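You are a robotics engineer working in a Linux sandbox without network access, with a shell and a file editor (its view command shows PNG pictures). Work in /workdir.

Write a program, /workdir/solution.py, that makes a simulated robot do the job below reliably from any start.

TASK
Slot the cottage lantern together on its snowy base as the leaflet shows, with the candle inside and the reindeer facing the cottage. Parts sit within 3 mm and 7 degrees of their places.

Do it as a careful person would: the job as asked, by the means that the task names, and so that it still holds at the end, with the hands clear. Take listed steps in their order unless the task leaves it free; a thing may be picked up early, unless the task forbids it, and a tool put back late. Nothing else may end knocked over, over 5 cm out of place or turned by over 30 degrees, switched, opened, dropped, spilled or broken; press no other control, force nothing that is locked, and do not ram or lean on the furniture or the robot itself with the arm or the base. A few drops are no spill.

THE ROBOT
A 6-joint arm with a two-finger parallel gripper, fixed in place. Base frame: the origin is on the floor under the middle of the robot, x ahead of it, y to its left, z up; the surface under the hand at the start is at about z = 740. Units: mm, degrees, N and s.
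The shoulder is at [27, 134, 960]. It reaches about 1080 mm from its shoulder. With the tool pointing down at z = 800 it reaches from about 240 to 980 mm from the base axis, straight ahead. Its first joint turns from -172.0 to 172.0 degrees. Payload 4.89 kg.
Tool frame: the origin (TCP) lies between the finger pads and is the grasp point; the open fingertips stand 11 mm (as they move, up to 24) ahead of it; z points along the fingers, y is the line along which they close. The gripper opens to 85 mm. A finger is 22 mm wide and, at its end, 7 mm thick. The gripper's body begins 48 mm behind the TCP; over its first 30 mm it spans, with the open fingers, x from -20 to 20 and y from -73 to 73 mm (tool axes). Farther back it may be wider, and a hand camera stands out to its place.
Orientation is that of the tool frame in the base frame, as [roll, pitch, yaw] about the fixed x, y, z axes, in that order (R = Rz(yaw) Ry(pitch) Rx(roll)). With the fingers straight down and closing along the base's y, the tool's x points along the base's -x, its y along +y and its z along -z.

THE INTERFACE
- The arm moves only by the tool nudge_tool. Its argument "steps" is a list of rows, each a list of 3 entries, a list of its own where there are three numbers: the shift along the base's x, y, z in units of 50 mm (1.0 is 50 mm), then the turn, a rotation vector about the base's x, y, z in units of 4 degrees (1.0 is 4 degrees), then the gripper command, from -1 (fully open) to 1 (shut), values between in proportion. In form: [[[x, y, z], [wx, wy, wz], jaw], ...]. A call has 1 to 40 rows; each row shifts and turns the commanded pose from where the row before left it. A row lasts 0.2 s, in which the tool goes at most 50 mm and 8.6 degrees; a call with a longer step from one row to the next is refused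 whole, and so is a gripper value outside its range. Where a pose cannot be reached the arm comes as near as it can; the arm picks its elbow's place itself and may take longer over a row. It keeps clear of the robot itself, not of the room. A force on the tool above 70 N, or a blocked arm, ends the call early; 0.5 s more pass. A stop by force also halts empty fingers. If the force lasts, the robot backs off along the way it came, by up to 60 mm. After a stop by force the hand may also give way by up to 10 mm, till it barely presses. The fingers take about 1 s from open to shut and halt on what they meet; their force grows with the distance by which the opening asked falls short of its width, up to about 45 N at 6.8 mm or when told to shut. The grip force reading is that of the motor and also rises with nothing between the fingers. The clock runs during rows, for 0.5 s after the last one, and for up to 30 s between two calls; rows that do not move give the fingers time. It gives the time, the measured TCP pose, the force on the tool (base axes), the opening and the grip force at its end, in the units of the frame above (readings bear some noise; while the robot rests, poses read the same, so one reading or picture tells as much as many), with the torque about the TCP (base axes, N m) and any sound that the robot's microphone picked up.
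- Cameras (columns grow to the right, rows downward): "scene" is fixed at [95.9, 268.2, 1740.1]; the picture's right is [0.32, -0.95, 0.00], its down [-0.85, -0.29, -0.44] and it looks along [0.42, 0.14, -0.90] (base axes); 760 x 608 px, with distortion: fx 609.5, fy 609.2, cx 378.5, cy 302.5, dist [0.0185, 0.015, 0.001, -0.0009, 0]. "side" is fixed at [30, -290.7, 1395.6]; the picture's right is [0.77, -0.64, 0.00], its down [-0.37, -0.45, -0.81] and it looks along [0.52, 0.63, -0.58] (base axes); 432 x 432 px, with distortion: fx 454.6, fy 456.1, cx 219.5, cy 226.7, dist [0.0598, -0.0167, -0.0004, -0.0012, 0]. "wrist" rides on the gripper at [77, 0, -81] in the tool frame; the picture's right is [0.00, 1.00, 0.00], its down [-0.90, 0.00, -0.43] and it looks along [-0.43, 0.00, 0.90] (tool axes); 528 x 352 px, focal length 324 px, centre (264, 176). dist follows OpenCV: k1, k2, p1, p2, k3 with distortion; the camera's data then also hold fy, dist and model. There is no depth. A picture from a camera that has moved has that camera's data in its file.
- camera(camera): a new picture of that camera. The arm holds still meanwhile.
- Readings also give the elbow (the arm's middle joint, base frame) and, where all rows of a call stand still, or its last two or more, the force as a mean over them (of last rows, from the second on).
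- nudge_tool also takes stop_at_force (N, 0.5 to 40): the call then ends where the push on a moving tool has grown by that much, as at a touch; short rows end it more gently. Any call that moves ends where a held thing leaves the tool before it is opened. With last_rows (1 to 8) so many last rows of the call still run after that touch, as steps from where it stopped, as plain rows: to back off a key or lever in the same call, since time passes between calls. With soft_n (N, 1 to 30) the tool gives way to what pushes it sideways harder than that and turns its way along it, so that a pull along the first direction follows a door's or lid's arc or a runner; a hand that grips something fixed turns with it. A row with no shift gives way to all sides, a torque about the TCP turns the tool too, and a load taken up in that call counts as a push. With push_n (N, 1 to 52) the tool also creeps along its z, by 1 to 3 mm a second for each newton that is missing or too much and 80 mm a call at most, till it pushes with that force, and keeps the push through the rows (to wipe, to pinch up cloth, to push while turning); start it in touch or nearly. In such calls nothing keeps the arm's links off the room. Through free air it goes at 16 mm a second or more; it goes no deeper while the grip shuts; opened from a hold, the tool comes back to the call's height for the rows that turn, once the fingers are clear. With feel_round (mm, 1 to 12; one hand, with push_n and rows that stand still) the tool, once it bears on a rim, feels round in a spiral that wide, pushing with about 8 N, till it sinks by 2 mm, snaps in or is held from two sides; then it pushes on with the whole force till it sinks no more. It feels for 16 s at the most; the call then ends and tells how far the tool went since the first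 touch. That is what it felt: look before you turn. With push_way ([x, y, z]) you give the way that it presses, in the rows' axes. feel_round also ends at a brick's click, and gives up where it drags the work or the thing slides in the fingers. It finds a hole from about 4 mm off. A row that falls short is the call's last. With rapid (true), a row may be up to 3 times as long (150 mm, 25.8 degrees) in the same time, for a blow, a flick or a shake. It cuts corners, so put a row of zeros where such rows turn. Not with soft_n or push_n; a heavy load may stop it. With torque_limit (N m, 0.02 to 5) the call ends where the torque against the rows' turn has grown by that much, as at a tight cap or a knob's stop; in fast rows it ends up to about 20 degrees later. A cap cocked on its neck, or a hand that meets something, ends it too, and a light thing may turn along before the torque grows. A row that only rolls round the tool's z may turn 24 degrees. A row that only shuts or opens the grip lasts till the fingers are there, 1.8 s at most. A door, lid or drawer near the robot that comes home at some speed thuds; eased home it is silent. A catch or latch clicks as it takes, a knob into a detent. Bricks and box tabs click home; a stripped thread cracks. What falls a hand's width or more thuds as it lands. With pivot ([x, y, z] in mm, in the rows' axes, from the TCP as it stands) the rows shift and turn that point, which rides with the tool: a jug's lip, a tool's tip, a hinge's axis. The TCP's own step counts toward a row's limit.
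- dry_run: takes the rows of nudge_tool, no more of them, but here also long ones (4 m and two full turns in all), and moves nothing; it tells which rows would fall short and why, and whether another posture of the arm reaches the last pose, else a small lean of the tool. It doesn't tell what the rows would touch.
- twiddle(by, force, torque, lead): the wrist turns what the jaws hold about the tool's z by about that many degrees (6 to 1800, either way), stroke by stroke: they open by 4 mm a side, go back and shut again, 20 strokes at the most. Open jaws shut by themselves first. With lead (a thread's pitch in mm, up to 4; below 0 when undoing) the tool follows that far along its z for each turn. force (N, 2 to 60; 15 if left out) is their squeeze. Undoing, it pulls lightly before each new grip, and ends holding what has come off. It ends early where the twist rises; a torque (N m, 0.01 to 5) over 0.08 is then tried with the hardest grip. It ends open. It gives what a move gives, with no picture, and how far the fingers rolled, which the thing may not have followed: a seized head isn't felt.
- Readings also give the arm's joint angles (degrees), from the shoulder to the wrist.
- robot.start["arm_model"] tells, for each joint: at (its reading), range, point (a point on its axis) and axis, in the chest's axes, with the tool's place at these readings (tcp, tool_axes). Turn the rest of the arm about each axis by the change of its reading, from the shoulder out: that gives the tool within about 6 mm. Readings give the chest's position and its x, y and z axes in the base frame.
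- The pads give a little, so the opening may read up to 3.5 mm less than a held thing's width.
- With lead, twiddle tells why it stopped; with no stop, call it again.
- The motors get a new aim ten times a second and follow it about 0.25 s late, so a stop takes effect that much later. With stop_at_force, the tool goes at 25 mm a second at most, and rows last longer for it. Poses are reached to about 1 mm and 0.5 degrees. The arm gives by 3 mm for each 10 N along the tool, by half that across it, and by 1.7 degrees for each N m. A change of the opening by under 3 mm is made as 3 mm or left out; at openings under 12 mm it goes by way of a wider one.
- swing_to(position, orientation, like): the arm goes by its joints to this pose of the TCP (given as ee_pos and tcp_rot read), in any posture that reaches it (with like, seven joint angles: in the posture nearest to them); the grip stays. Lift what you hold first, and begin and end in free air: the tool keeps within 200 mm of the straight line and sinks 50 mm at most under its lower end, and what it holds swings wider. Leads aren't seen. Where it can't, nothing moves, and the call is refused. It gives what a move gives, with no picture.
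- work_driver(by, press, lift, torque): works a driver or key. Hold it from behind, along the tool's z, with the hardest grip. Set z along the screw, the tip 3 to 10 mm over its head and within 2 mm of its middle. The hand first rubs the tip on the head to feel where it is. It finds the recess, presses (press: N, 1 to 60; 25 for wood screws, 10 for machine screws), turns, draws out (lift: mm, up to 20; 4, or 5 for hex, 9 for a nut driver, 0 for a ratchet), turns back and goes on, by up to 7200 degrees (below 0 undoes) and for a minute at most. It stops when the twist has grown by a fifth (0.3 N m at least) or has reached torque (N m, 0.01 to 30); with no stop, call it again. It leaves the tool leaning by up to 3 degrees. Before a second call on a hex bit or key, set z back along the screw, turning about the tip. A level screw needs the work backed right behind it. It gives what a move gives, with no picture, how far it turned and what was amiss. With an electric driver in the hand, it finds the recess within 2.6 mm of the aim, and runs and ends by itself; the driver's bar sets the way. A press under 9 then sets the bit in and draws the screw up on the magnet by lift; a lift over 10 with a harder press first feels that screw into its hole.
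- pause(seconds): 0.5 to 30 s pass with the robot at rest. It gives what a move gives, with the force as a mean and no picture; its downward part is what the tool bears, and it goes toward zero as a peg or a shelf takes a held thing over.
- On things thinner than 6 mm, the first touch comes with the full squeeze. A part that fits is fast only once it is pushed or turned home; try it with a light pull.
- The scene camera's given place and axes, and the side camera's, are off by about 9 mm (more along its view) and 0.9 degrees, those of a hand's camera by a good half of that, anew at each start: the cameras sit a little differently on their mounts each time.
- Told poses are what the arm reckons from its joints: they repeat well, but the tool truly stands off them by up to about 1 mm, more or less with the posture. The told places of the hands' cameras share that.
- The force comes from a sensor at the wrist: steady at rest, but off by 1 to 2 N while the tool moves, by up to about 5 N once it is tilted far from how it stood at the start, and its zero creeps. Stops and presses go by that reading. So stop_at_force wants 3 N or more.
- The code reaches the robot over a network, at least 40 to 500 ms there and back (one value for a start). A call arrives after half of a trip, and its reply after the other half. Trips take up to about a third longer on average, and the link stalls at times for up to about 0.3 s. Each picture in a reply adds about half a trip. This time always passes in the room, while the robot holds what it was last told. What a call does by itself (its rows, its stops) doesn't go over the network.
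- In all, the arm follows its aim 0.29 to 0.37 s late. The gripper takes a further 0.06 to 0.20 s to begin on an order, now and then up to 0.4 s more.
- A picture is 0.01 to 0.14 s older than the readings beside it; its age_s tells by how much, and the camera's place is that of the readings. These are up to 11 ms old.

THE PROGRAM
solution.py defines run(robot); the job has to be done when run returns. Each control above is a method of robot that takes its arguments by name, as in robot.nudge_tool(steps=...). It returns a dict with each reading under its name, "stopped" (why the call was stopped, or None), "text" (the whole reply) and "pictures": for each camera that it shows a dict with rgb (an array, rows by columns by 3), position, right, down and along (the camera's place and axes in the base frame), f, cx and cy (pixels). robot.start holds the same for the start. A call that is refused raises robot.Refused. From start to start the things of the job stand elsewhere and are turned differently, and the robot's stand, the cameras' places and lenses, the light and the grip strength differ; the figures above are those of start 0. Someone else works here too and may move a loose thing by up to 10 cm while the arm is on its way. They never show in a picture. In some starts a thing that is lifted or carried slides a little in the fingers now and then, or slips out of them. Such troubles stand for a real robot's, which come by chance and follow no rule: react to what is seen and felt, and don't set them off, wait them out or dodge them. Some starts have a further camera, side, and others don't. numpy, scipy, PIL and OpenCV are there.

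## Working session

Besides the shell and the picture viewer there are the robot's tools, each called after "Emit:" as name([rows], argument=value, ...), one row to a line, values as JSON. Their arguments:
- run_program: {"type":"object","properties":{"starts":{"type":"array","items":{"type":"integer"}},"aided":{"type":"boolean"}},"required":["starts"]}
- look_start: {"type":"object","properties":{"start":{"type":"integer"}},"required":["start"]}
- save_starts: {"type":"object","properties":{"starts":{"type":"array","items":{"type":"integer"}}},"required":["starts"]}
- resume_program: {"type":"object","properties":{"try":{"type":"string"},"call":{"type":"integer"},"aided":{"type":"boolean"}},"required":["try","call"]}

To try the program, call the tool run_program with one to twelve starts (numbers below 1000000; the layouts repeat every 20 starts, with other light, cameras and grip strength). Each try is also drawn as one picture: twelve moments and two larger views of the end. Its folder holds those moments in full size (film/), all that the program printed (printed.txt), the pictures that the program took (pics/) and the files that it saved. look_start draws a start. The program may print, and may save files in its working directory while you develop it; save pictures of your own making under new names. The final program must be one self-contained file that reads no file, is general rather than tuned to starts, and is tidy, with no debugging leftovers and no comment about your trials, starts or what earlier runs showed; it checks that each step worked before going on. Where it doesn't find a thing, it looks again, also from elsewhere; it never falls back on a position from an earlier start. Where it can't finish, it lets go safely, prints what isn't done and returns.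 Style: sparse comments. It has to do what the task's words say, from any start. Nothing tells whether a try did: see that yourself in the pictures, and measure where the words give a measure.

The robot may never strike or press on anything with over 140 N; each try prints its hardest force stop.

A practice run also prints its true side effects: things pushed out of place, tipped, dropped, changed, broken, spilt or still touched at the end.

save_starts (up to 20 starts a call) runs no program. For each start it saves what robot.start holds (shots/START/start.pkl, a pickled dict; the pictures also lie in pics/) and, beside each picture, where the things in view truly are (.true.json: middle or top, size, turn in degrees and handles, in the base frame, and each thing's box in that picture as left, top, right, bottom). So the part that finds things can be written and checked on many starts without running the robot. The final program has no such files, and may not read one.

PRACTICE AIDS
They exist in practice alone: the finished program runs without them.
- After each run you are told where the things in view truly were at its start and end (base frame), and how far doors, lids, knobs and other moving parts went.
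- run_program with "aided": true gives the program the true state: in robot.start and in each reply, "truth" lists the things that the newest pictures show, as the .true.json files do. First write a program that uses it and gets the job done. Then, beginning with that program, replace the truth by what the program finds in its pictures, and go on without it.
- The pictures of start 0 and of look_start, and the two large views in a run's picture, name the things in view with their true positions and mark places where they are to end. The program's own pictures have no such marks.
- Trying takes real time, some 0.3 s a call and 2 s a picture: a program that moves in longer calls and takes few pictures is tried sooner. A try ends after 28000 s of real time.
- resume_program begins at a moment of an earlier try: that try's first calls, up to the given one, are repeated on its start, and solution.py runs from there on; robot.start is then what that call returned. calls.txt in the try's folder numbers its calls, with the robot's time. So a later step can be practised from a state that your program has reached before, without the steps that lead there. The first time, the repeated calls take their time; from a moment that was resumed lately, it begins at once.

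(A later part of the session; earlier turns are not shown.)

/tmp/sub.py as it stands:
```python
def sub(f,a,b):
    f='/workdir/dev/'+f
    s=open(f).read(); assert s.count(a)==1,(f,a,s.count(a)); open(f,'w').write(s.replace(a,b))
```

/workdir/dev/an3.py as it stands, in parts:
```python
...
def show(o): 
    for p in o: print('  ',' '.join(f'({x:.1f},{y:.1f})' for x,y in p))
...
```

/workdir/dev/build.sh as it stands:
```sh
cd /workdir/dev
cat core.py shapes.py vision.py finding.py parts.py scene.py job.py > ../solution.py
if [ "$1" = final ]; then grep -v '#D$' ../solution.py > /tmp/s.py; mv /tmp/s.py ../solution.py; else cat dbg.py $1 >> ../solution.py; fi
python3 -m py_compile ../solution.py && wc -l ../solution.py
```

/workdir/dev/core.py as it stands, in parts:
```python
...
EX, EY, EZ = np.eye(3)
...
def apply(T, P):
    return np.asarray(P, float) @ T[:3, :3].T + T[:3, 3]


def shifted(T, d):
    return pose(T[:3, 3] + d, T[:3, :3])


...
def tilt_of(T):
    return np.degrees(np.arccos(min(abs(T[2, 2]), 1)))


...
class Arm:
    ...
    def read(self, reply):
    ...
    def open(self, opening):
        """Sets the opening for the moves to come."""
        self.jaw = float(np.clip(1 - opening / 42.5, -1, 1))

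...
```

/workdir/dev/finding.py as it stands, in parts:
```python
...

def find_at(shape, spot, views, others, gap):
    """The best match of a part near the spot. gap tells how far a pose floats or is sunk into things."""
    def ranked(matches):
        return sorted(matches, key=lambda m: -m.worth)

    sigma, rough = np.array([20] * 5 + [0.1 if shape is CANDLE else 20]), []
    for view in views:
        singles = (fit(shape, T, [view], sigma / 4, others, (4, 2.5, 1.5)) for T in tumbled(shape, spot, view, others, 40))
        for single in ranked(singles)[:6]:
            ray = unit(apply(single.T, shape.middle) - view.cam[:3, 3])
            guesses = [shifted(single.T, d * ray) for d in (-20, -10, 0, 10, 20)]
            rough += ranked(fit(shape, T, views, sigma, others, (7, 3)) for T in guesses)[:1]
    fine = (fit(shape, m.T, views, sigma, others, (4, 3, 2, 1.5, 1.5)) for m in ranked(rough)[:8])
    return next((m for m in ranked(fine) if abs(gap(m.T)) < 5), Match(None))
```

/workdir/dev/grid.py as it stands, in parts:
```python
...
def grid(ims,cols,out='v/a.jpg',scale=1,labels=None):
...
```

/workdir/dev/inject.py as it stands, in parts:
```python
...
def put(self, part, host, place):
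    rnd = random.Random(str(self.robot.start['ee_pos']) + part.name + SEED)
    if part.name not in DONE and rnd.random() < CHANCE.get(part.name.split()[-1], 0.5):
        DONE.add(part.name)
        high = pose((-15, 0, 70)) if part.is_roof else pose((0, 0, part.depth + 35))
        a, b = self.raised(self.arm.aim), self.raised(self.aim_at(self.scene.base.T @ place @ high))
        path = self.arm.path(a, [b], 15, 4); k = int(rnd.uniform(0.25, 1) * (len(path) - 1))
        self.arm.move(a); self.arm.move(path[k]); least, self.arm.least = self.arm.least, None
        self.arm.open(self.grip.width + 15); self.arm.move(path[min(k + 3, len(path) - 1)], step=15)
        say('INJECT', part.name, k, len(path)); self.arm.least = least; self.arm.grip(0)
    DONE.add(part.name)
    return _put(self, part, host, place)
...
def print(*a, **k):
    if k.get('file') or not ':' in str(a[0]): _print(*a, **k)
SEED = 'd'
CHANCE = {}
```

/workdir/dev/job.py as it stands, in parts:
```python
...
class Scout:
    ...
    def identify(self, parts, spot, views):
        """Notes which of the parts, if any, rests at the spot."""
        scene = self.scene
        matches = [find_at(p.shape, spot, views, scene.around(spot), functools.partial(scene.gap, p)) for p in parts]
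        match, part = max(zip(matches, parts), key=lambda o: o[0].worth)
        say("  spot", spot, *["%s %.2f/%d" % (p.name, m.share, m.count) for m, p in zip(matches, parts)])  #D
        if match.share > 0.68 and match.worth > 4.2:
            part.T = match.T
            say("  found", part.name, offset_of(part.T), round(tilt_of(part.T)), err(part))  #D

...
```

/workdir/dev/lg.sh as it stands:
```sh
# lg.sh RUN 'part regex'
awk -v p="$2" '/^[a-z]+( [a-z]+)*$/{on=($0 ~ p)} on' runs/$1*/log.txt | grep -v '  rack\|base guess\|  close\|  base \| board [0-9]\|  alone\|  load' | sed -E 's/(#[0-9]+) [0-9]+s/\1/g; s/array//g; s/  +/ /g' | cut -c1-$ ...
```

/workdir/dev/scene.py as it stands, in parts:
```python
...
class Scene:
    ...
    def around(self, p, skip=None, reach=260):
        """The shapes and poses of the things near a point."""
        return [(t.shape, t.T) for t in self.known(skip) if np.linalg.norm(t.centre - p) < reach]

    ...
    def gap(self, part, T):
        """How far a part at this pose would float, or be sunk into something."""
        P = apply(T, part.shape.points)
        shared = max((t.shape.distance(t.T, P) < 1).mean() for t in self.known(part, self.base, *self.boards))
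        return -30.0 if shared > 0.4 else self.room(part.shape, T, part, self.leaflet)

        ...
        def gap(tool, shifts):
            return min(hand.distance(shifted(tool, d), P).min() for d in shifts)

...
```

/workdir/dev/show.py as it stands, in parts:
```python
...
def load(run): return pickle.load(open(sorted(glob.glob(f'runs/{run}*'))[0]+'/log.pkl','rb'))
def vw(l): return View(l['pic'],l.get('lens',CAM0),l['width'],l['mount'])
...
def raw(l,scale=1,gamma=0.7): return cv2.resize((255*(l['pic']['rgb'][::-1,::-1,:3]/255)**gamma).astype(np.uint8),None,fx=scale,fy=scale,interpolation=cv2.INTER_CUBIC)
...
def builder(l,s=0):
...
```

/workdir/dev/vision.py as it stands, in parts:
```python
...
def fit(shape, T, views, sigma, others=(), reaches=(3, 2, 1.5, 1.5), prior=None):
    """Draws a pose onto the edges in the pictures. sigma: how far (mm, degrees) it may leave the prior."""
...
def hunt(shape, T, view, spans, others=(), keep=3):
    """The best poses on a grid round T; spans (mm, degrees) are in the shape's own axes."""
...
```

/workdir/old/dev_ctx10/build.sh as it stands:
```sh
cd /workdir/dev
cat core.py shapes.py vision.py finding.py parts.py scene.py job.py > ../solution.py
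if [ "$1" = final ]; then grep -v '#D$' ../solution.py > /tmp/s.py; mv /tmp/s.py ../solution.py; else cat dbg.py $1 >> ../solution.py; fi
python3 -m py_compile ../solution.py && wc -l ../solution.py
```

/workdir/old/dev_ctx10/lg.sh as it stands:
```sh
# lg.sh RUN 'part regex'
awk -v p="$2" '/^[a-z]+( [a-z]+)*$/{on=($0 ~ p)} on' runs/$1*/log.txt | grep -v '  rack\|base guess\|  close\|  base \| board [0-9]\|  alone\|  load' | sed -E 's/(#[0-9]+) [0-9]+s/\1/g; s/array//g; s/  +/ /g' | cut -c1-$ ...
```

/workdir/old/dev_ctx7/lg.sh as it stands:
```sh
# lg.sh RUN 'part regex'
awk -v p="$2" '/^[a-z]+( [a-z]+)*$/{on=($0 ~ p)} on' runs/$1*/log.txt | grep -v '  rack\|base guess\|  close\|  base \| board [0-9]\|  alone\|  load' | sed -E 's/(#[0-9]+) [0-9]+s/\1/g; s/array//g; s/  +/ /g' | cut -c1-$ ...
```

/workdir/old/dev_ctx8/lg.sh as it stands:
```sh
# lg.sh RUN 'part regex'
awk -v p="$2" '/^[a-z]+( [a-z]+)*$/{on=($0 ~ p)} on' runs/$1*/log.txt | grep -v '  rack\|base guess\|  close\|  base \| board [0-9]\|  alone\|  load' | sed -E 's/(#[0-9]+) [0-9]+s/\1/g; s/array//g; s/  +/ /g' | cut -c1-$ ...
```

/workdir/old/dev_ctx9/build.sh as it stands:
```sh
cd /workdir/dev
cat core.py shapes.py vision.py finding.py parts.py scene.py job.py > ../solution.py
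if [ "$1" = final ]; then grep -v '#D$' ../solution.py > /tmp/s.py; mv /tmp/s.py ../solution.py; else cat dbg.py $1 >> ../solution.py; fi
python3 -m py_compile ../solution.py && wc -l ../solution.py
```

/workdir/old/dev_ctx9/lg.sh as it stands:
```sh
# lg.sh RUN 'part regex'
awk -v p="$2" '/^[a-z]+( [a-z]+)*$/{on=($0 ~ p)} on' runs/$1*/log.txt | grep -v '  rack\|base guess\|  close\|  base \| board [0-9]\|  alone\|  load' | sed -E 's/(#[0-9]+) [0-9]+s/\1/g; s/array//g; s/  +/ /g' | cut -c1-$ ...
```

View /workdir/v/a.jpg

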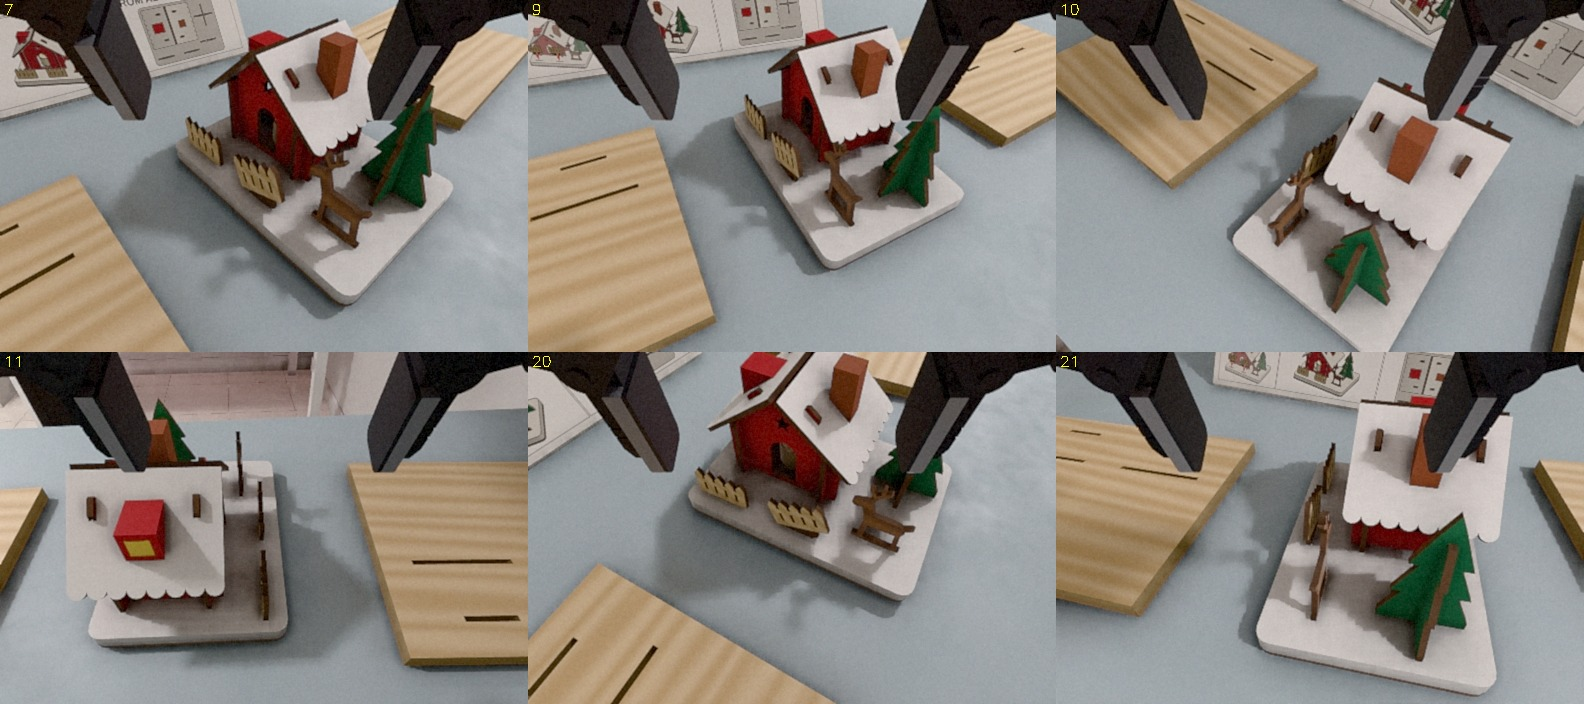

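```bash
cd /workdir; python3 - <<'E'
exec(open('/tmp/sub.py').read())
sub('finding.py','''def find_at(shape, spot, views, others, gap):
    """The best match of a part near the spot. gap tells how far a pose floats or is sunk into things."""
''','''def find_at(shape, spot, views, others, gap, home):
    """The best match of a part near the spot, where it may also stand cocked in its home.
    gap tells how far a pose floats or is sunk into things."""
''')
sub('finding.py','''    for view in views:
        singles =''','''    for view in views:
        if np.linalg.norm((home[:3, 3] - spot)[:2]) < 50:
            cocked = hunt(shape, shifted(home, 8 * EZ), view, (14, 0, 10, 0, 40, 0), others)
            rough += [fit(shape, T, views, sigma, others, (4, 3)) for T in cocked]
        singles =''')
sub('job.py','''        matches = [find_at(p.shape, spot, views, scene.around(spot), functools.partial(scene.gap, p)) for p in parts]
''','''        matches = [find_at(p.shape, spot, views, scene.around(spot), functools.partial(scene.gap, p), scene.base.T @ p.place)
                   for p in parts]
''')
E
cat > /tmp/a3.py <<'E'
exec(open('/workdir/dev/show.py').read())
for run,sets in (('049_start97',[(9,10,11),(20,21,22),(40,41,42),(63,64,65)]),('048_start97',[(235,236,237),(246,247,248),(263,264,265),(280,281,282)])):
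  L=load(run)
  for I in sets:
    j=builder(L[I[0]],17); p=j.P['right fence']; p.T=None; sc=j.scene; spot=np.array([578,393,748.])
    t0=time.time(); m=find_at(p.shape,spot,[vw(L[i]) for i in I],sc.around(spot),functools.partial(sc.gap,p),sc.base.T@p.place)
    print(run,I,round(m.share,2),m.count,round(m.worth,1),m.T is not None and (apply(m.T,p.shape.middle),round(tilt_of(m.T)),round(sc.gap(p,m.T),1)),'%.0fs'%(time.time()-t0),flush=True)
E
python3 /tmp/a3.py
```

```text
049_start97 (9, 10, 11) 0.8 532 6.9 (array([566.5, 398.1, 772.8]), 19, np.float64(-0.1)) 18s
049_start97 (20, 21, 22) 0.79 650 7.3 (array([566.6, 398.2, 773. ]), 19, np.float64(0.2)) 19s
049_start97 (40, 41, 42) 0.85 545 8.1 (array([566.7, 398.1, 772.4]), 19, np.float64(-0.2)) 18s
049_start97 (63, 64, 65) 0.77 587 6.6 (array([566.7, 398.1, 772.4]), 19, np.float64(-0.3)) 18s
048_start97 (235, 236, 237) 0.8 245 4.8 (array([566.3, 397.9, 772.2]), 20, np.float64(-0.5)) 17s
048_start97 (246, 247, 248) 0.82 449 6.8 (array([566.4, 398.4, 772.7]), 19, np.float64(-0.1)) 19s
048_start97 (263, 264, 265) 0.81 654 7.9 (array([566.4, 398.2, 772.7]), 19, np.float64(0.0)) 18s
048_start97 (280, 281, 282) 0.82 208 4.6 (array([566.5, 398. , 772.3]), 20, np.float64(-0.4)) 17s
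```

```bash
cd /workdir; bash dev/build.sh x5.py
```

```text
1820 ../solution.py
```

Emit:
resume_program(try="048_start97", call=1096, aided=true)

```text
start 97: the program ran to its end; ended at 2780 s after 82 calls; force stops 0; side effects: none; picture: runs/050_start97/film.png
truly, at the start (base frame, mm): snowy base middle [566.0, 342.0, 748.0], turned 178.0 degrees; battery candle middle [532.0, -70.0, 781.0], turned -120.0 degrees; door gable middle [671.0, 562.0, 796.0], turned -94.0 degrees; window gable middle [681.0, 691.0, 796.0], turned -94.0 degrees; side wall middle [629.0, 695.0, 772.0], turned -94.0 degrees; side wall middle [619.0, 566.0, 772.0], turned -94.0 degrees; dormer roof middle [473.0, 701.0, 762.0], turned 180.0 degrees; chimney roof middle [518.0, 564.0, 772.0], turned -144.0 degrees; tabbed fir half middle [674.0, 132.0, 787.0], turned -89.0 degrees; pointed fir half middle [675.0, 44.0, 789.0], turned -89.0 degrees; reindeer middle [677.0, -41.0, 783.0], turned -89.0 degrees; picket fence middle [604.0, 93.0, 764.0], turned -89.0 degrees; picket fence middle [606.0, -7.0, 764.0], turned -89.0 degrees; garden board middle [605.0, 43.0, 747.0], turned -89.0 degrees; cottage lantern leaflet middle [923.0, 390.0, 873.0], turned -103.0 degrees
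truly, at the end (base frame, mm): snowy base middle [566.0, 342.0, 748.0], turned 178.0 degrees; battery candle middle [598.0, 323.0, 770.0], turned 115.0 degrees; door gable middle [599.0, 355.0, 797.0], turned 178.0 degrees; window gable middle [597.0, 291.0, 797.0], turned -2.0 degrees; side wall middle [560.0, 324.0, 785.0], turned -92.0 degrees; side wall middle [636.0, 322.0, 785.0], turned 88.0 degrees; dormer roof middle [636.0, 321.0, 832.0], turned 178.0 degrees; chimney roof middle [555.0, 324.0, 837.0], turned 178.0 degrees; tabbed fir half middle [499.0, 317.0, 788.0], turned 178.0 degrees; pointed fir half middle [499.0, 317.0, 802.0], turned 88.0 degrees; reindeer middle [509.0, 383.0, 784.0], turned 178.0 degrees; picket fence middle [639.0, 395.0, 765.0], turned 178.0 degrees; picket fence middle [564.0, 399.0, 765.0], turned 178.0 degrees; wall board middle [597.0, 633.0, 747.0], turned -94.0 degrees; cottage lantern leaflet middle [923.0, 390.0, 873.0], turned -103.0 degrees
placed 12 clock 2778
```

```bash
cd /workdir; cat runs/050_start97/log.txt | cut -c1-170 | head -40; for s in 96 98 99; do grep -h "nudge\|TROUBLE" runs/048_start$s/log.txt | grep -v "slipped out" | cut -c1-120; echo; done
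```

```text
#0 2609s #1 2613s #2 2616s #3 2620s #4 2625s #5 2628s #6 2632s 
right fence
#7 2639s   base 0.86 197 [ 0.2 -0.2 -0.   0.  -0.  -0.1]
  sight 0.49 267 [ 0.9  5.4 -0.1 -0.2  0.   1.7]
#8 2646s   base 0.88 286 [ 0.  0. -0.  0. -0.  0.]
  sight 0.4 464 [-2.5 -0.8 -1.7 -0.1  0.  -4.6]
#9 2653s #10 2658s #11 2664s   spot [582.  390.  748.1] right fence 0.79/539
  found right fence [563.4 398.3 764.2  30.2  -1.2 175.7] 20 ('err', array([0.5, 0.1, 0.9]), 20)
#12 2693s   base 0.85 195 [ 0.  -0.1  0.   0.   0.   0. ]
  sight 0.94 259 [-0.2 -0.1 -0.2  0.4  0.2  0.1]
#13 2699s   base 0.84 300 [ 0.1  0.4 -0.3  0.   0.  -0. ]
  sight 0.9 500 [-0.3  0.4 -0.4 -0.1 -0.1 -0.1]
#14 2706s #15 2710s #16 2717s   base 0.83 515 [-0.  -0.   0.3 -0.   0.  -0. ]
  final dormer roof 0.86 689 [ 0.4 -0.2  0.5]
  final chimney roof 0.89 915 [-0.2  0.4  0.1]
  final tabbed fir half 0.8 557 [-0.5  0.3  0.2]
  final pointed fir half 0.87 583 [0.4 0.6 0.3]
  final reindeer 0.8 748 [-0.3  0.2 -0.1]
  final left fence 0.88 205 [0.1 0.3 0. ]
#17 2726s   alone 0.8
  near [ 0.  -0.  -0.  -0.4 -0.1 -0. ] tilt 35 grip 47 True [ 0.  19.1 31.9]
  pinch False [ 1.8 -0.8  0.3] [ 0.5  0.2 -1.1] [ 0.   0.  -2.2]
  grip 46.8 force [ 1.8 -1.1  0.5] err [-0.9 -0.9  1.3  0.  -0.4 -0.2]
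  out [ 0.1  0.   0.   0.  -0.2 -0.1] [ 5.3 -0.2 15.1] [ 1.8 -1.1  0.5]
#18 2741s   load 0.89 143 [ 0.6 -0.2 -0.4 -0.1 -1.6  0.3]
  base 0.92 168 [-0.1 -0.3  0.   0.  -0.   0.1]
#19 2753s   load 0.89 157 [ 0.2 -0.1 -0.3  0.  -0.3  0.1]
  base 0.83 142 [ 0.1  0.2 -0.3  0.   0.  -0.1]
  seat (0, 0) [-0.2  0.  21.2  0.2 -0.2  0.1] -> [-0.6  0.3  0.4 -0.1  0.2  0.1] F [ 2.1 -1.   0.2] True
#20 2778s   base 0.88 197 [-0.1 -0.   0.1  0.   0.   0. ]
  sight 0.88 276 [-0.1 -0.4 -0.  -0.5 -0.3  0.3]
TROUBLE dormer roof it isn't where it was
TROUBLE chimney roof it didn't go in
  nudge [0.5 0.9 0. ] 20 [24.8 43.7  0.6] True
  nudge [1. 0. 0.] 20 [50.6 -0.3  0.5] False
  nudge [0.9 0.3 0. ] 40 [47.4 17.5  0.5] False

  nudge [0.9 0.3 0. ] 0 [46.4 17.4  0.2] False
  nudge [-0.8 -0.6  0. ] 40 [-39.1 -32.2  -0.1] False
  nudge [1. 0. 0.] 40 [49.9 -1.   0.4] False

  nudge [-0.5  0.9  0. ] 0 [-24.8  44.7  -0.3] False
TROUBLE chimney roof it isn't where it was
```

```bash
cd /workdir; rm -rf old/dev_ctx10b; cp -r dev old/dev_ctx10b; python3 - <<'E'
exec(open('/tmp/sub.py').read())
sub('inject.py',"k = int(rnd.uniform(0.25, 1) * (len(path) - 1))","k = int(min(1, rnd.uniform(0.25, 1.3)) * (len(path) - 1))")
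sub('inject.py',"SEED = 'd'","SEED = 'e'")
E
bash dev/build.sh inject.py
```

```text
1840 ../solution.py
```

Emit:
run_program(starts=[102,103,104,105,106,107], aided=true)

```text
start 102: the program ran to its end; ended at 2018 s after 876 calls; force stops 0; side effects: none; picture: runs/051_start102/film.png
truly, at the start (base frame, mm): snowy base middle [570.0, 295.0, 748.0], turned -9.0 degrees; battery candle middle [711.0, -37.0, 758.0], turned -100.0 degrees; door gable middle [634.0, 585.0, 796.0], turned -79.0 degrees; window gable middle [610.0, 713.0, 796.0], turned -79.0 degrees; side wall middle [559.0, 703.0, 772.0], turned -79.0 degrees; side wall middle [582.0, 576.0, 772.0], turned -79.0 degrees; dormer roof middle [442.0, 703.0, 766.0], turned 83.0 degrees; chimney roof middle [413.0, 547.0, 766.0], turned -4.0 degrees; tabbed fir half middle [630.0, 96.0, 787.0], turned -94.0 degrees; pointed fir half middle [624.0, 8.0, 789.0], turned -94.0 degrees; reindeer middle [618.0, -77.0, 783.0], turned -94.0 degrees; picket fence middle [558.0, 63.0, 764.0], turned -94.0 degrees; picket fence middle [551.0, -37.0, 764.0], turned -94.0 degrees; garden board middle [554.0, 13.0, 747.0], turned -94.0 degrees; cottage lantern leaflet middle [864.0, 320.0, 873.0], turned -83.0 degrees
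truly, at the end (base frame, mm): snowy base middle [570.0, 295.0, 748.0], turned -9.0 degrees; battery candle middle [542.0, 318.0, 770.0], turned 162.0 degrees; door gable middle [536.0, 286.0, 797.0], turned -9.0 degrees; window gable middle [546.0, 349.0, 797.0], turned -9.0 degrees; side wall middle [579.0, 312.0, 785.0], turned 81.0 degrees; side wall middle [504.0, 324.0, 785.0], turned 81.0 degrees; dormer roof middle [503.0, 323.0, 832.0], turned -9.0 degrees; chimney roof middle [583.0, 311.0, 837.0], turned -9.0 degrees; tabbed fir half middle [641.0, 312.0, 788.0], turned -10.0 degrees; pointed fir half middle [640.0, 312.0, 802.0], turned -99.0 degrees; reindeer middle [622.0, 248.0, 784.0], turned -10.0 degrees; picket fence middle [492.0, 251.0, 765.0], turned 170.0 degrees; picket fence middle [565.0, 239.0, 765.0], turned -10.0 degrees; garden board middle [551.0, 13.0, 747.0], turned -95.0 degrees; cottage lantern leaflet middle [864.0, 320.0, 873.0], turned -83.0 degrees
placed 12 clock 2015

start 103: the program ran to its end; ended at 1413 s after 644 calls; force stops 0; side effects: none; picture: runs/051_start103/film.png
truly, at the start (base frame, mm): snowy base middle [661.0, 195.0, 748.0], turned -60.0 degrees; battery candle middle [511.0, -101.0, 766.0], turned 15.0 degrees; door gable middle [732.0, 435.0, 796.0], turned -90.0 degrees; window gable middle [732.0, 565.0, 796.0], turned -90.0 degrees; side wall middle [680.0, 565.0, 772.0], turned -90.0 degrees; side wall middle [680.0, 435.0, 772.0], turned -90.0 degrees; dormer roof middle [603.0, 600.0, 766.0], turned -145.0 degrees; chimney roof middle [501.0, 431.0, 766.0], turned 31.0 degrees; tabbed fir half middle [755.0, 2.0, 787.0], turned -89.0 degrees; pointed fir half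 middle [756.0, -86.0, 789.0], turned -89.0 degrees; reindeer middle [758.0, -171.0, 783.0], turned -89.0 degrees; picket fence middle [686.0, -37.0, 764.0], turned -89.0 degrees; picket fence middle [687.0, -137.0, 764.0], turned -89.0 degrees; garden board middle [686.0, -87.0, 747.0], turned -89.0 degrees
truly, at the end (base frame, mm): snowy base middle [662.0, 195.0, 748.0], turned -60.0 degrees; battery candle middle [662.0, 232.0, 770.0], turned 43.0 degrees; door gable middle [634.0, 216.0, 797.0], turned -60.0 degrees; window gable middle [689.0, 248.0, 797.0], turned 120.0 degrees; side wall middle [680.0, 199.0, 785.0], turned 30.0 degrees; side wall middle [642.0, 264.0, 785.0], turned 30.0 degrees; dormer roof middle [642.0, 265.0, 832.0], turned -60.0 degrees; chimney roof middle [683.0, 195.0, 837.0], turned -60.0 degrees; tabbed fir half middle [720.0, 151.0, 788.0], turned -60.0 degrees; pointed fir half middle [720.0, 150.0, 802.0], turned 30.0 degrees; reindeer middle [659.0, 124.0, 784.0], turned -60.0 degrees; picket fence middle [578.0, 227.0, 765.0], turned 120.0 degrees; picket fence middle [615.0, 163.0, 765.0], turned -60.0 degrees; garden board middle [686.0, -87.0, 747.0], turned -89.0 degrees; cottage lantern leaflet middle [964.0, 195.0, 873.0], turned -86.0 degrees; wall board middle [651.0, 500.0, 747.0], turned -90.0 degrees
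placed 12 clock 1410

start 104: the program ran to its end; ended at 3518 s after 1366 calls; force stops 0; side effects: cottage fence is still touched; picture: runs/051_start104/film.png
truly, at the start (base frame, mm): snowy base middle [435.0, 373.0, 748.0], turned -30.0 degrees; battery candle middle [363.0, 55.0, 766.0], turned 172.0 degrees; door gable middle [574.0, 641.0, 796.0], turned -82.0 degrees; window gable middle [556.0, 770.0, 796.0], turned -82.0 degrees; side wall middle [504.0, 763.0, 772.0], turned -82.0 degrees; side wall middle [522.0, 634.0, 772.0], turned -82.0 degrees; dormer roof middle [396.0, 730.0, 766.0], turned -91.0 degrees; chimney roof middle [395.0, 591.0, 772.0], turned -150.0 degrees; tabbed fir half middle [595.0, 181.0, 787.0], turned -91.0 degrees; pointed fir half middle [594.0, 93.0, 789.0], turned -91.0 degrees; reindeer middle [592.0, 8.0, 783.0], turned -91.0 degrees; picket fence middle [525.0, 145.0, 764.0], turned -91.0 degrees; picket fence middle [523.0, 45.0, 764.0], turned -91.0 degrees
truly, at the end (base frame, mm): snowy base middle [435.0, 373.0, 748.0], turned -30.0 degrees; battery candle middle [416.0, 405.0, 770.0], turned 93.0 degrees; door gable middle [400.0, 377.0, 797.0], turned -30.0 degrees; window gable middle [432.0, 432.0, 797.0], turned -30.0 degrees; side wall middle [449.0, 386.0, 785.0], turned 60.0 degrees; side wall middle [383.0, 424.0, 786.0], turned -120.0 degrees; dormer roof middle [383.0, 424.0, 832.0], turned -30.0 degrees; chimney roof middle [453.0, 383.0, 837.0], turned -30.0 degrees; tabbed fir half middle [507.0, 364.0, 788.0], turned -30.0 degrees; pointed fir half middle [507.0, 364.0, 802.0], turned 60.0 degrees; reindeer middle [467.0, 311.0, 784.0], turned -30.0 degrees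; picket fence middle [346.0, 360.0, 765.0], turned 150.0 degrees; picket fence middle [29.0, 100.0, 163.0], turned -169.0 degrees; garden board middle [524.0, 95.0, 747.0], turned -91.0 degrees; cottage lantern leaflet middle [766.0, 341.0, 873.0], turned -91.0 degrees; wall board middle [485.0, 695.0, 747.0], turned -82.0 degrees
FAILED right fence
placed 11 clock 3515

start 105: the program ran to its end; ended at 2164 s after 940 calls; force stops 0; side effects: none; picture: runs/051_start105/film.png
truly, at the start (base frame, mm): snowy base middle [569.0, 296.0, 748.0], turned 12.0 degrees; battery candle middle [559.0, -89.0, 781.0], turned -153.0 degrees; door gable middle [613.0, 552.0, 796.0], turned -88.0 degrees; window gable middle [609.0, 682.0, 796.0], turned -88.0 degrees; side wall middle [557.0, 680.0, 772.0], turned -88.0 degrees; side wall middle [561.0, 550.0, 772.0], turned -88.0 degrees; dormer roof middle [451.0, 665.0, 766.0], turned -7.0 degrees; chimney roof middle [490.0, 538.0, 772.0], turned -2.0 degrees; tabbed fir half middle [620.0, 118.0, 787.0], turned -90.0 degrees; pointed fir half middle [620.0, 30.0, 789.0], turned -90.0 degrees; reindeer middle [620.0, -55.0, 783.0], turned -90.0 degrees; picket fence middle [550.0, 80.0, 764.0], turned -90.0 degrees; picket fence middle [550.0, -20.0, 764.0], turned -90.0 degrees; garden board middle [550.0, 30.0, 747.0], turned -90.0 degrees
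truly, at the end (base frame, mm): snowy base middle [569.0, 296.0, 748.0], turned 12.0 degrees; battery candle middle [534.0, 307.0, 770.0], turned 11.0 degrees; door gable middle [540.0, 276.0, 797.0], turned -168.0 degrees; window gable middle [527.0, 339.0, 797.0], turned 12.0 degrees; side wall middle [571.0, 315.0, 785.0], turned 102.0 degrees; side wall middle [497.0, 300.0, 785.0], turned -78.0 degrees; dormer roof middle [496.0, 300.0, 832.0], turned 12.0 degrees; chimney roof middle [575.0, 316.0, 837.0], turned 12.0 degrees; tabbed fir half middle [629.0, 337.0, 788.0], turned 12.0 degrees; pointed fir half middle [628.0, 337.0, 802.0], turned 102.0 degrees; reindeer middle [634.0, 271.0, 784.0], turned 12.0 degrees; picket fence middle [512.0, 227.0, 765.0], turned -168.0 degrees; picket fence middle [584.0, 242.0, 765.0], turned 12.0 degrees; garden board middle [548.0, 30.0, 747.0], turned -90.0 degrees; cottage lantern leaflet middle [859.0, 368.0, 873.0], turned -101.0 degrees; wall board middle [529.0, 614.0, 747.0], turned -88.0 degrees
placed 12 clock 2161

start 106: the program ran to its end; ended at 9964 s after 5334 calls; force stops 0; side effects: none; picture: runs/051_start106/film.png
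truly, at the start (base frame, mm): snowy base middle [629.0, 247.0, 748.0], turned 179.0 degrees; battery candle middle [549.0, -99.0, 781.0], turned -178.0 degrees; door gable middle [728.0, 539.0, 796.0], turned -86.0 degrees; window gable middle [720.0, 668.0, 796.0], turned -86.0 degrees; side wall middle [668.0, 665.0, 772.0], turned -86.0 degrees; side wall middle [676.0, 535.0, 772.0], turned -86.0 degrees; dormer roof middle [546.0, 694.0, 766.0], turned -69.0 degrees; chimney roof middle [551.0, 512.0, 772.0], turned 112.0 degrees; tabbed fir half middle [709.0, 92.0, 787.0], turned -84.0 degrees; pointed fir half middle [717.0, 5.0, 789.0], turned -84.0 degrees; reindeer middle [726.0, -80.0, 783.0], turned -84.0 degrees; picket fence middle [643.0, 47.0, 764.0], turned -84.0 degrees; picket fence middle [653.0, -52.0, 764.0], turned -84.0 degrees; garden board middle [648.0, -2.0, 747.0], turned -84.0 degrees
truly, at the end (base frame, mm): snowy base middle [646.0, 248.0, 748.0], turned 179.0 degrees; battery candle middle [677.0, 230.0, 770.0], turned 30.0 degrees; door gable middle [678.0, 262.0, 797.0], turned -2.0 degrees; window gable middle [594.0, 309.0, 758.0], turned 27.0 degrees; side wall middle [639.0, 231.0, 785.0], turned 88.0 degrees; side wall middle [600.0, 382.0, 742.0], turned -14.0 degrees; dormer roof middle [771.0, 234.0, 763.0], turned 118.0 degrees; chimney roof middle [585.0, 524.0, 772.0], turned 0.0 degrees; tabbed fir half middle [578.0, 222.0, 788.0], turned -2.0 degrees; pointed fir half middle [578.0, 222.0, 802.0], turned -92.0 degrees; reindeer middle [725.0, 542.0, 782.0], turned -86.0 degrees; picket fence middle [643.0, 47.0, 764.0], turned -84.0 degrees; picket fence middle [653.0, -52.0, 764.0], turned -84.0 degrees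; wall board middle [640.0, 598.0, 747.0], turned -86.0 degrees
FAILED dormer roof
FAILED chimney roof
placed 7 clock 9936

start 107: the program ran to its end; ended at 1507 s after 701 calls; force stops 0; side effects: none; picture: runs/051_start107/film.png
truly, at the start (base frame, mm): snowy base middle [625.0, 181.0, 748.0], turned 156.0 degrees; battery candle middle [860.0, -172.0, 758.0], turned 92.0 degrees; door gable middle [782.0, 491.0, 796.0], turned -82.0 degrees; window gable middle [764.0, 620.0, 796.0], turned -82.0 degrees; side wall middle [713.0, 613.0, 772.0], turned -82.0 degrees; side wall middle [730.0, 484.0, 772.0], turned -82.0 degrees; dormer roof middle [603.0, 582.0, 766.0], turned -126.0 degrees; chimney roof middle [649.0, 472.0, 772.0], turned -82.0 degrees; tabbed fir half middle [760.0, -4.0, 787.0], turned -88.0 degrees; pointed fir half middle [762.0, -92.0, 789.0], turned -88.0 degrees; reindeer middle [764.0, -177.0, 783.0], turned -88.0 degrees; picket fence middle [691.0, -44.0, 764.0], turned -88.0 degrees; picket fence middle [693.0, -144.0, 764.0], turned -88.0 degrees
truly, at the end (base frame, mm): snowy base middle [625.0, 181.0, 748.0], turned 156.0 degrees; battery candle middle [647.0, 152.0, 770.0], turned 110.0 degrees; door gable middle [660.0, 181.0, 797.0], turned 156.0 degrees; window gable middle [634.0, 123.0, 797.0], turned 157.0 degrees; side wall middle [612.0, 167.0, 785.0], turned -114.0 degrees; side wall middle [682.0, 137.0, 785.0], turned -114.0 degrees; dormer roof middle [682.0, 137.0, 832.0], turned 156.0 degrees; chimney roof middle [608.0, 169.0, 837.0], turned 156.0 degrees; tabbed fir half middle [552.0, 183.0, 788.0], turned 156.0 degrees; pointed fir half middle [553.0, 184.0,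 802.0], turned -114.0 degrees; reindeer middle [586.0, 240.0, 784.0], turned 156.0 degrees; picket fence middle [711.0, 204.0, 765.0], turned 156.0 degrees; picket fence middle [644.0, 234.0, 765.0], turned 156.0 degrees; garden board middle [692.0, -94.0, 747.0], turned -88.0 degrees; cottage lantern leaflet middle [1006.0, 246.0, 873.0], turned -90.0 degrees
placed 12 clock 1504
```

```bash
cd /workdir; bash dev/lg.sh 051_start104 'right fence' 130 | head -12; echo; grep -n "^[a-z]* *[a-z]* *[a-z]*$\|INJECT\|TROUBLE\|nudge\|FAILED" runs/051_start106/log.txt | grep -v ':$' | cut -c1-90 | head -60
```

```text
right fence
#141 sight 0.92 279 [-0.3 -0.3 -0. -0.3 -0.1 -0. ]
 near [ 0.1 0.2 -0.3 -0.4 0. -0.1] tilt 15 grip 47 False [ 0. 2.5 27.3]
 grip 46.8 force [ 0.9 0.9 -0.8] err [ 0.3 -0. 0.7 0.1 0.1 0.2]
 out [ 0.4 -0. 0.1 -0. -0.7 0. ] [ 0. 0. 16.] [ 0.9 0.9 -0.8]
INJECT right fence 18 38
TROUBLE right fence it slipped out of the fingers
#143 #144 #145 spot [474. 243. 748.1] right fence 0.00/0
 spot [525. 144. 748.1] right fence 0.50/419
 spot [458.6 201.2 748.1] right fence 0.00/0
 spot [458.6 201.2 793.1] right fence 0.39/457
 spot [458.6 201.2 833.1] right fence 0.00/0

19:candle
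33:door gable
45:window gable
57:left wall
63:INJECT left wall 7 22
64:TROUBLE left wall it slipped out of the fingers
116:right wall
122:INJECT right wall 27 30
123:TROUBLE right wall it slipped out of the fingers
141:TROUBLE right wall it wasn't found
171:dormer roof
177:INJECT dormer roof 35 36
178:TROUBLE dormer roof it slipped out of the fingers
355:TROUBLE dormer roof it didn't go in
372:TROUBLE dormer roof the base wasn't found
385:TROUBLE dormer roof the base wasn't found
391:TROUBLE dormer roof it slipped out of the fingers
495:FAILED dormer roof
497:chimney roof
503:INJECT chimney roof 7 27
504:TROUBLE chimney roof it slipped out of the fingers
605:TROUBLE chimney roof it didn't go in
622:TROUBLE chimney roof the base wasn't found
635:TROUBLE chimney roof the base wasn't found
725:TROUBLE chimney roof it didn't go in
742:TROUBLE chimney roof the base wasn't found
755:TROUBLE chimney roof the base wasn't found
1030:tabbed fir half
1036:INJECT tabbed fir half 20 23
1037:TROUBLE tabbed fir half it slipped out of the fingers
1046:chimney roof
1180:tabbed fir half
1196:pointed fir half
1208:reindeer
1229:TROUBLE reindeer it didn't go in
1246:TROUBLE reindeer the base wasn't found
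1253:chimney roof
1436:TROUBLE chimney roof it didn't go in
1453:TROUBLE chimney roof the base wasn't found
1728:TROUBLE chimney roof it didn't go in
1745:TROUBLE chimney roof the base wasn't found
1822:TROUBLE chimney roof it didn't go in
1839:TROUBLE chimney roof the base wasn't found
1852:TROUBLE chimney roof the base wasn't found
1925:reindeer
1946:TROUBLE reindeer it didn't go in
1963:TROUBLE reindeer the base wasn't found
1970:chimney roof
2140:TROUBLE chimney roof it didn't go in
2157:TROUBLE chimney roof the base wasn't found
2555:reindeer
2576:TROUBLE reindeer it didn't go in
2593:TROUBLE reindeer the base wasn't found
2600:chimney roof
2702:TROUBLE chimney roof it didn't go in
2719:TROUBLE chimney roof the base wasn't found
2776:TROUBLE chimney roof it didn't go in
2793:TROUBLE chimney roof the base wasn't found
2950:TROUBLE chimney roof it didn't go in
2953:TROUBLE chimney roof it slipped out of the fingers
```

```bash
cd /workdir; sed -n 122,240p runs/051_start106/log.txt | grep -v '  rack\|base guess\|  close\| board [0-9]\|  alone\|  load\|  out ' | sed -E 's/(#[0-9]+) [0-9]+s/\1/g; s/array//g; s/  +/ /g' | cut -c1-135
```

```text
INJECT right wall 27 30
TROUBLE right wall it slipped out of the fingers
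#66 #67 #68 spot [639. 282. 748.3] right wall 0.00/0
 spot [627. 228. 748.3] right wall 0.42/1064
 spot [576. 135. 748.3] right wall 0.32/918
 spot [622.3 230.7 748.3] right wall 0.42/1064
 spot [622.3 230.7 793.3] right wall 0.42/1064
 spot [622.3 230.7 833.3] right wall 0.42/1064
#77 #78 #79 spot [642. 282. 748.3] right wall 0.34/986
#80 #81 #82 spot [726. 630. 748.3] right wall 0.00/0
#83 #84 #85 spot [723. 138. 748.3] right wall 0.69/327
#86 #87 #88 spot [708. 507. 748.3] right wall 0.00/0
#89 #90 #91 spot [630. 147. 748.3] right wall 0.31/912
#92 #93 #94 spot [729. 39. 748.3] right wall 0.30/801
#95 #96 #97 spot [657. -21. 748.3] right wall 0.26/843
#98 #99 #100 spot [504. 549. 748.3] right wall 0.23/1176
#101 #102 #103 spot [651. 84. 748.3] right wall 0.00/0
TROUBLE right wall it wasn't found
#112 #113 #114 spot [639. 282. 748.3] right wall 0.00/0
#115 #116 #117 spot [717. 660. 748.3] right wall 0.30/878
#118 #119 #120 spot [627. 228. 748.3] right wall 0.87/1099
 found right wall [623.4 252.9 781.4 27.9 26.7 -87.2] 35 ('err', ([-0. , 0.2, 0.4]), 35)
#121 base 0.98 230 [ 0.2 -0.2 -0.1 0. 0. 0. ]
 sight 0.87 409 [-0.4 -0.7 0.2 -0.3 0.2 0.3]
#122 base 0.98 457 [-0. 0.1 0.1 0. -0. 0. ]
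 sight 0.87 867 [-0. 0.1 0. 0.1 -0.1 -0.2]
 near [-0.1 -0.2 -0.3 0.2 -0. -0.1] tilt 5 grip 4 False [ 6.2 0. 45.7]
 grip 4.1 force [-0.6 -1.1 0.7] err [-0.6 -1. -1.1 0.2 0. 0.2]
#124 rest 1 True (([675.8, 535.2, 744.1, 0. , -0. , -86.4]), 30)
 seat (0, 0) [ 0.2 0.1 20.4 0.1 -0.1 -0.2] -> [ 0.2 0.5 -0.8 0.1 -0.1 -0.2] F [-1.2 -1. 1.5] True
#127 sight 0.9 377 [-0.2 0.1 -0.4 0.1 -0.2 -0.2]
 near [ 0. -0.5 -0.2 -0.9 -0.2 0.4] tilt 0 grip 4 False [ 0. 0. 54.4]
 grip 4.1 force [-0.6 -1.1 0.2] err [-0.6 0.1 -1. -0.2 -0. -0.3]
#129 base 0.82 235 [-0.6 0. -0.1 0. -0. 0. ]
#130 base 0.76 199 [ 0.4 0.2 0. 0. -0. -0. ]
 seat (0, 0) [-0.1 0.6 68.8 0. -0.1 -0.1] -> [ 0.4 -0.2 3. 0. -0.1 -0. ] F [-0.5 -0.7 0.6] True
#131 base 0.71 246 [ 0.1 0.1 0. 0. -0. -0. ]
 sight 0.94 386 [-0.1 -1.1 0.3 -0.2 0. -0.5]

dormer roof
#132 sight 0.93 348 [ 0.8 1.3 -0.5 -0.2 0.1 0.1]
 near [-0.5 0.1 0.2 0.2 -0.2 0. ] tilt 30 grip 24 False [-5.1 0. 28.5]
 grip 24.1 force [-0.8 -1.2 1.6] err [ 0.4 -0.1 0.6 0.1 -0. -0.1]
INJECT dormer roof 35 36
TROUBLE dormer roof it slipped out of the fingers
#134 #135 #136 spot [765. 264. 748.3] dormer roof 0.94/911
 found dormer roof [762.6 268.4 753.1 0.4 12.6 2.1] 13 ('err', ([ 0.2, -0.6, 0.5]), 13)
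#137 sight 0.82 352 [ 0. -0. 0.4 -0.2 -0.2 -0.2]
#138 sight 0.9 679 [ 0.4 0.2 -0.8 0.4 0.1 0. ]
 near [-0. -0.2 0.4 -0.1 0.1 0.1] tilt 3 grip 24 False [-1.1 0. 29.9]
 grip 24.1 force [-0.5 -0.7 -0.1] err [-0.1 -0.3 -0.1 -0.2 -0.1 -0.2]
 base 0.63 162 [-0.2 0.2 0.1 -0. 0. -0.1]
 tabs [[-16.4, 32.29, 2.77], [-16.16, -34.94, 2.83]]
 miss 0.44 363 [1.08, 0.24, -0.23] 0
 miss 0.41 353 [1.11, 0.19, -0.3] -0.41361087718370665
 seat 0 [-0.4 -0.4 3.5 -0.1 0.1 -0. ] F [ 0.6 -1. 0.8] True
#143 base 0.72 215 [ 0. -0.1 0. -0. 0. 0.1]
 sight 0.31 326 [-7.5 8.3 -3.5 9.2 -7.3 -2.3]
#144 base 0.71 443 [-0. -0.1 0.1 0. 0. 0. ]
 sight 0.23 631 [ 8.6 -6.8 -1.2 -9.2 -3.9 0.2]
#145 #146 #147 spot [759. 246. 748.3] dormer roof 0.89/776
 found dormer roof [754.1 247. 755.1 -1.5 12.5 -15.8] 13 ('err', ([0.7, 0. , 0.4]), 13)
#148 base 0.87 97 [ 0.1 -0. -0.1 0. -0. -0.1]
 sight 0.87 356 [ 0.3 0.1 -0. -0.1 0.2 0.1]
#149 base 0.87 212 [-0. 0.1 -0.1 -0. -0. 0.1]
 sight 0.91 688 [-0.1 -0.2 0.2 -0.1 0.1 -0. ]
 near [-0.1 0.2 -0.2 0. -0.4 -0.1] tilt 4 grip 24 False [-1.1 0. 29.9]
 grip 24.1 force [-0.2 -1.2 0.3] err [ 0.3 0.4 -0.1 -0.2 0.2 0.4]
 base 0.56 158 [ 0.2 -0.1 -0.1 0. -0. 0. ]
 tabs [[-16.47, 32.4, 2.74], [-15.73, -31.49, 3.15]]
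 miss 0.45 340 [0.08, 0.56, 0.29] 0
 miss 0.47 334 [0.24, 0.05, -0.05] -0.947756982725984
 seat 0 [-0.2 -0.4 -0.3 -0.6 -0.3 0. ] F [ 2.8 -1.1 5.7] False
#154 base 0.75 216 [ 0.3 -0. 0.1 -0. -0. 0. ]
 sight 0.96 262 [ 0. -1. -8.2 16. -0.1 0.9]
#155 base 0.7 378 [-0. -0. -0. 0. -0. -0.]
 sight 0.97 513 [ 0.2 0. -0.2 -0.1 0. -0.1]
 near [ 0.4 0.2 -0.1 0.1 -0. 0.2] tilt 43 grip 80 True [ 0. -6. 9.8]
 pinch False [-0.7 -1.2 0.1] [ 1.4 -0.1 -1.2] [ 0. 0. -2.2]
 grip 79.5 force [-2.3 -1.5 3. ] err [ 0.5 -1.2 0.5 -0. -0.1 -0. ]
 rest 1 False False
 rest 46 False False
 rest 178 False (([870. , 11.1, 767.3, 28. , 0. , 0. ]), 28)
 down [ 0.4 -0.8 -0.4 -0. 0. 0.1] [-0.7 -0.6 1.7] True
#159 sight 0.49 330 [ -4.4 -7.4 -10.1 -15.8 6.8 0.5]
#160 sight 0.33 673 [-6.7 -6.1 -5.9 -8.2 -4.3 0.4]
#161 #162 #163 spot [864. 6. 748.3] dormer roof 0.89/986
 found dormer roof [869.5 12.5 744.3 -0.1 -0.3 -0.1] 0 ('err', ([ 0.5, -0.5, 0.8]), 0)
#164 sight 0.9 335 [-0.3 0.5 0.9 0.1 0.2 0. ]
 near [ 0.3 -0.4 -0.6 -0.2 -0.2 -0. ] tilt 20 grip 24 False [-3.1 0. 29.4]
 grip 24.1 force [ 0.1 -1. 0.7] err [ 0.1 -0.3 -0. -0.1 0. 0.2]
```

```bash
cd /workdir; cat > /tmp/a2.py <<'E'
exec(open('/workdir/dev/show.py').read())
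L=load('051_start106'); pickle.dump(L[:200],open('/tmp/L106.pkl','wb'))
last=None
for i,l in enumerate(L[:200]):
    s=[(t['name'][:6],[int(x) for x in t['centre']],t.get('tilt')) for t in l['truth'] or [] if 'window' in t['name']]
    if s and s!=last: print(i,l['tag'],s); last=s
I=(66,118,121,122,129,131)
grid([raw(L[i],1) for i in I],3,labels=[str(i) for i in I])
E
python3 /tmp/a2.py | head -20
```

```text
0 survey [('window', [720, 668, 796], 0)]
34 check_on [('window', [661, 197, 924], 0)]
35 check_on [('window', [661, 197, 818], 0)]
36 sight [('window', [661, 197, 797], 0)]
63 sight [('window', [660, 197, 797], 0)]
66 search [('window', [660, 196, 798], 1)]
124 set_down [('window', [662, 196, 912], 2)]
125 check_on [('window', [576, 307, 758], 90)]
189 sight [('window', [575, 307, 758], 90)]
```

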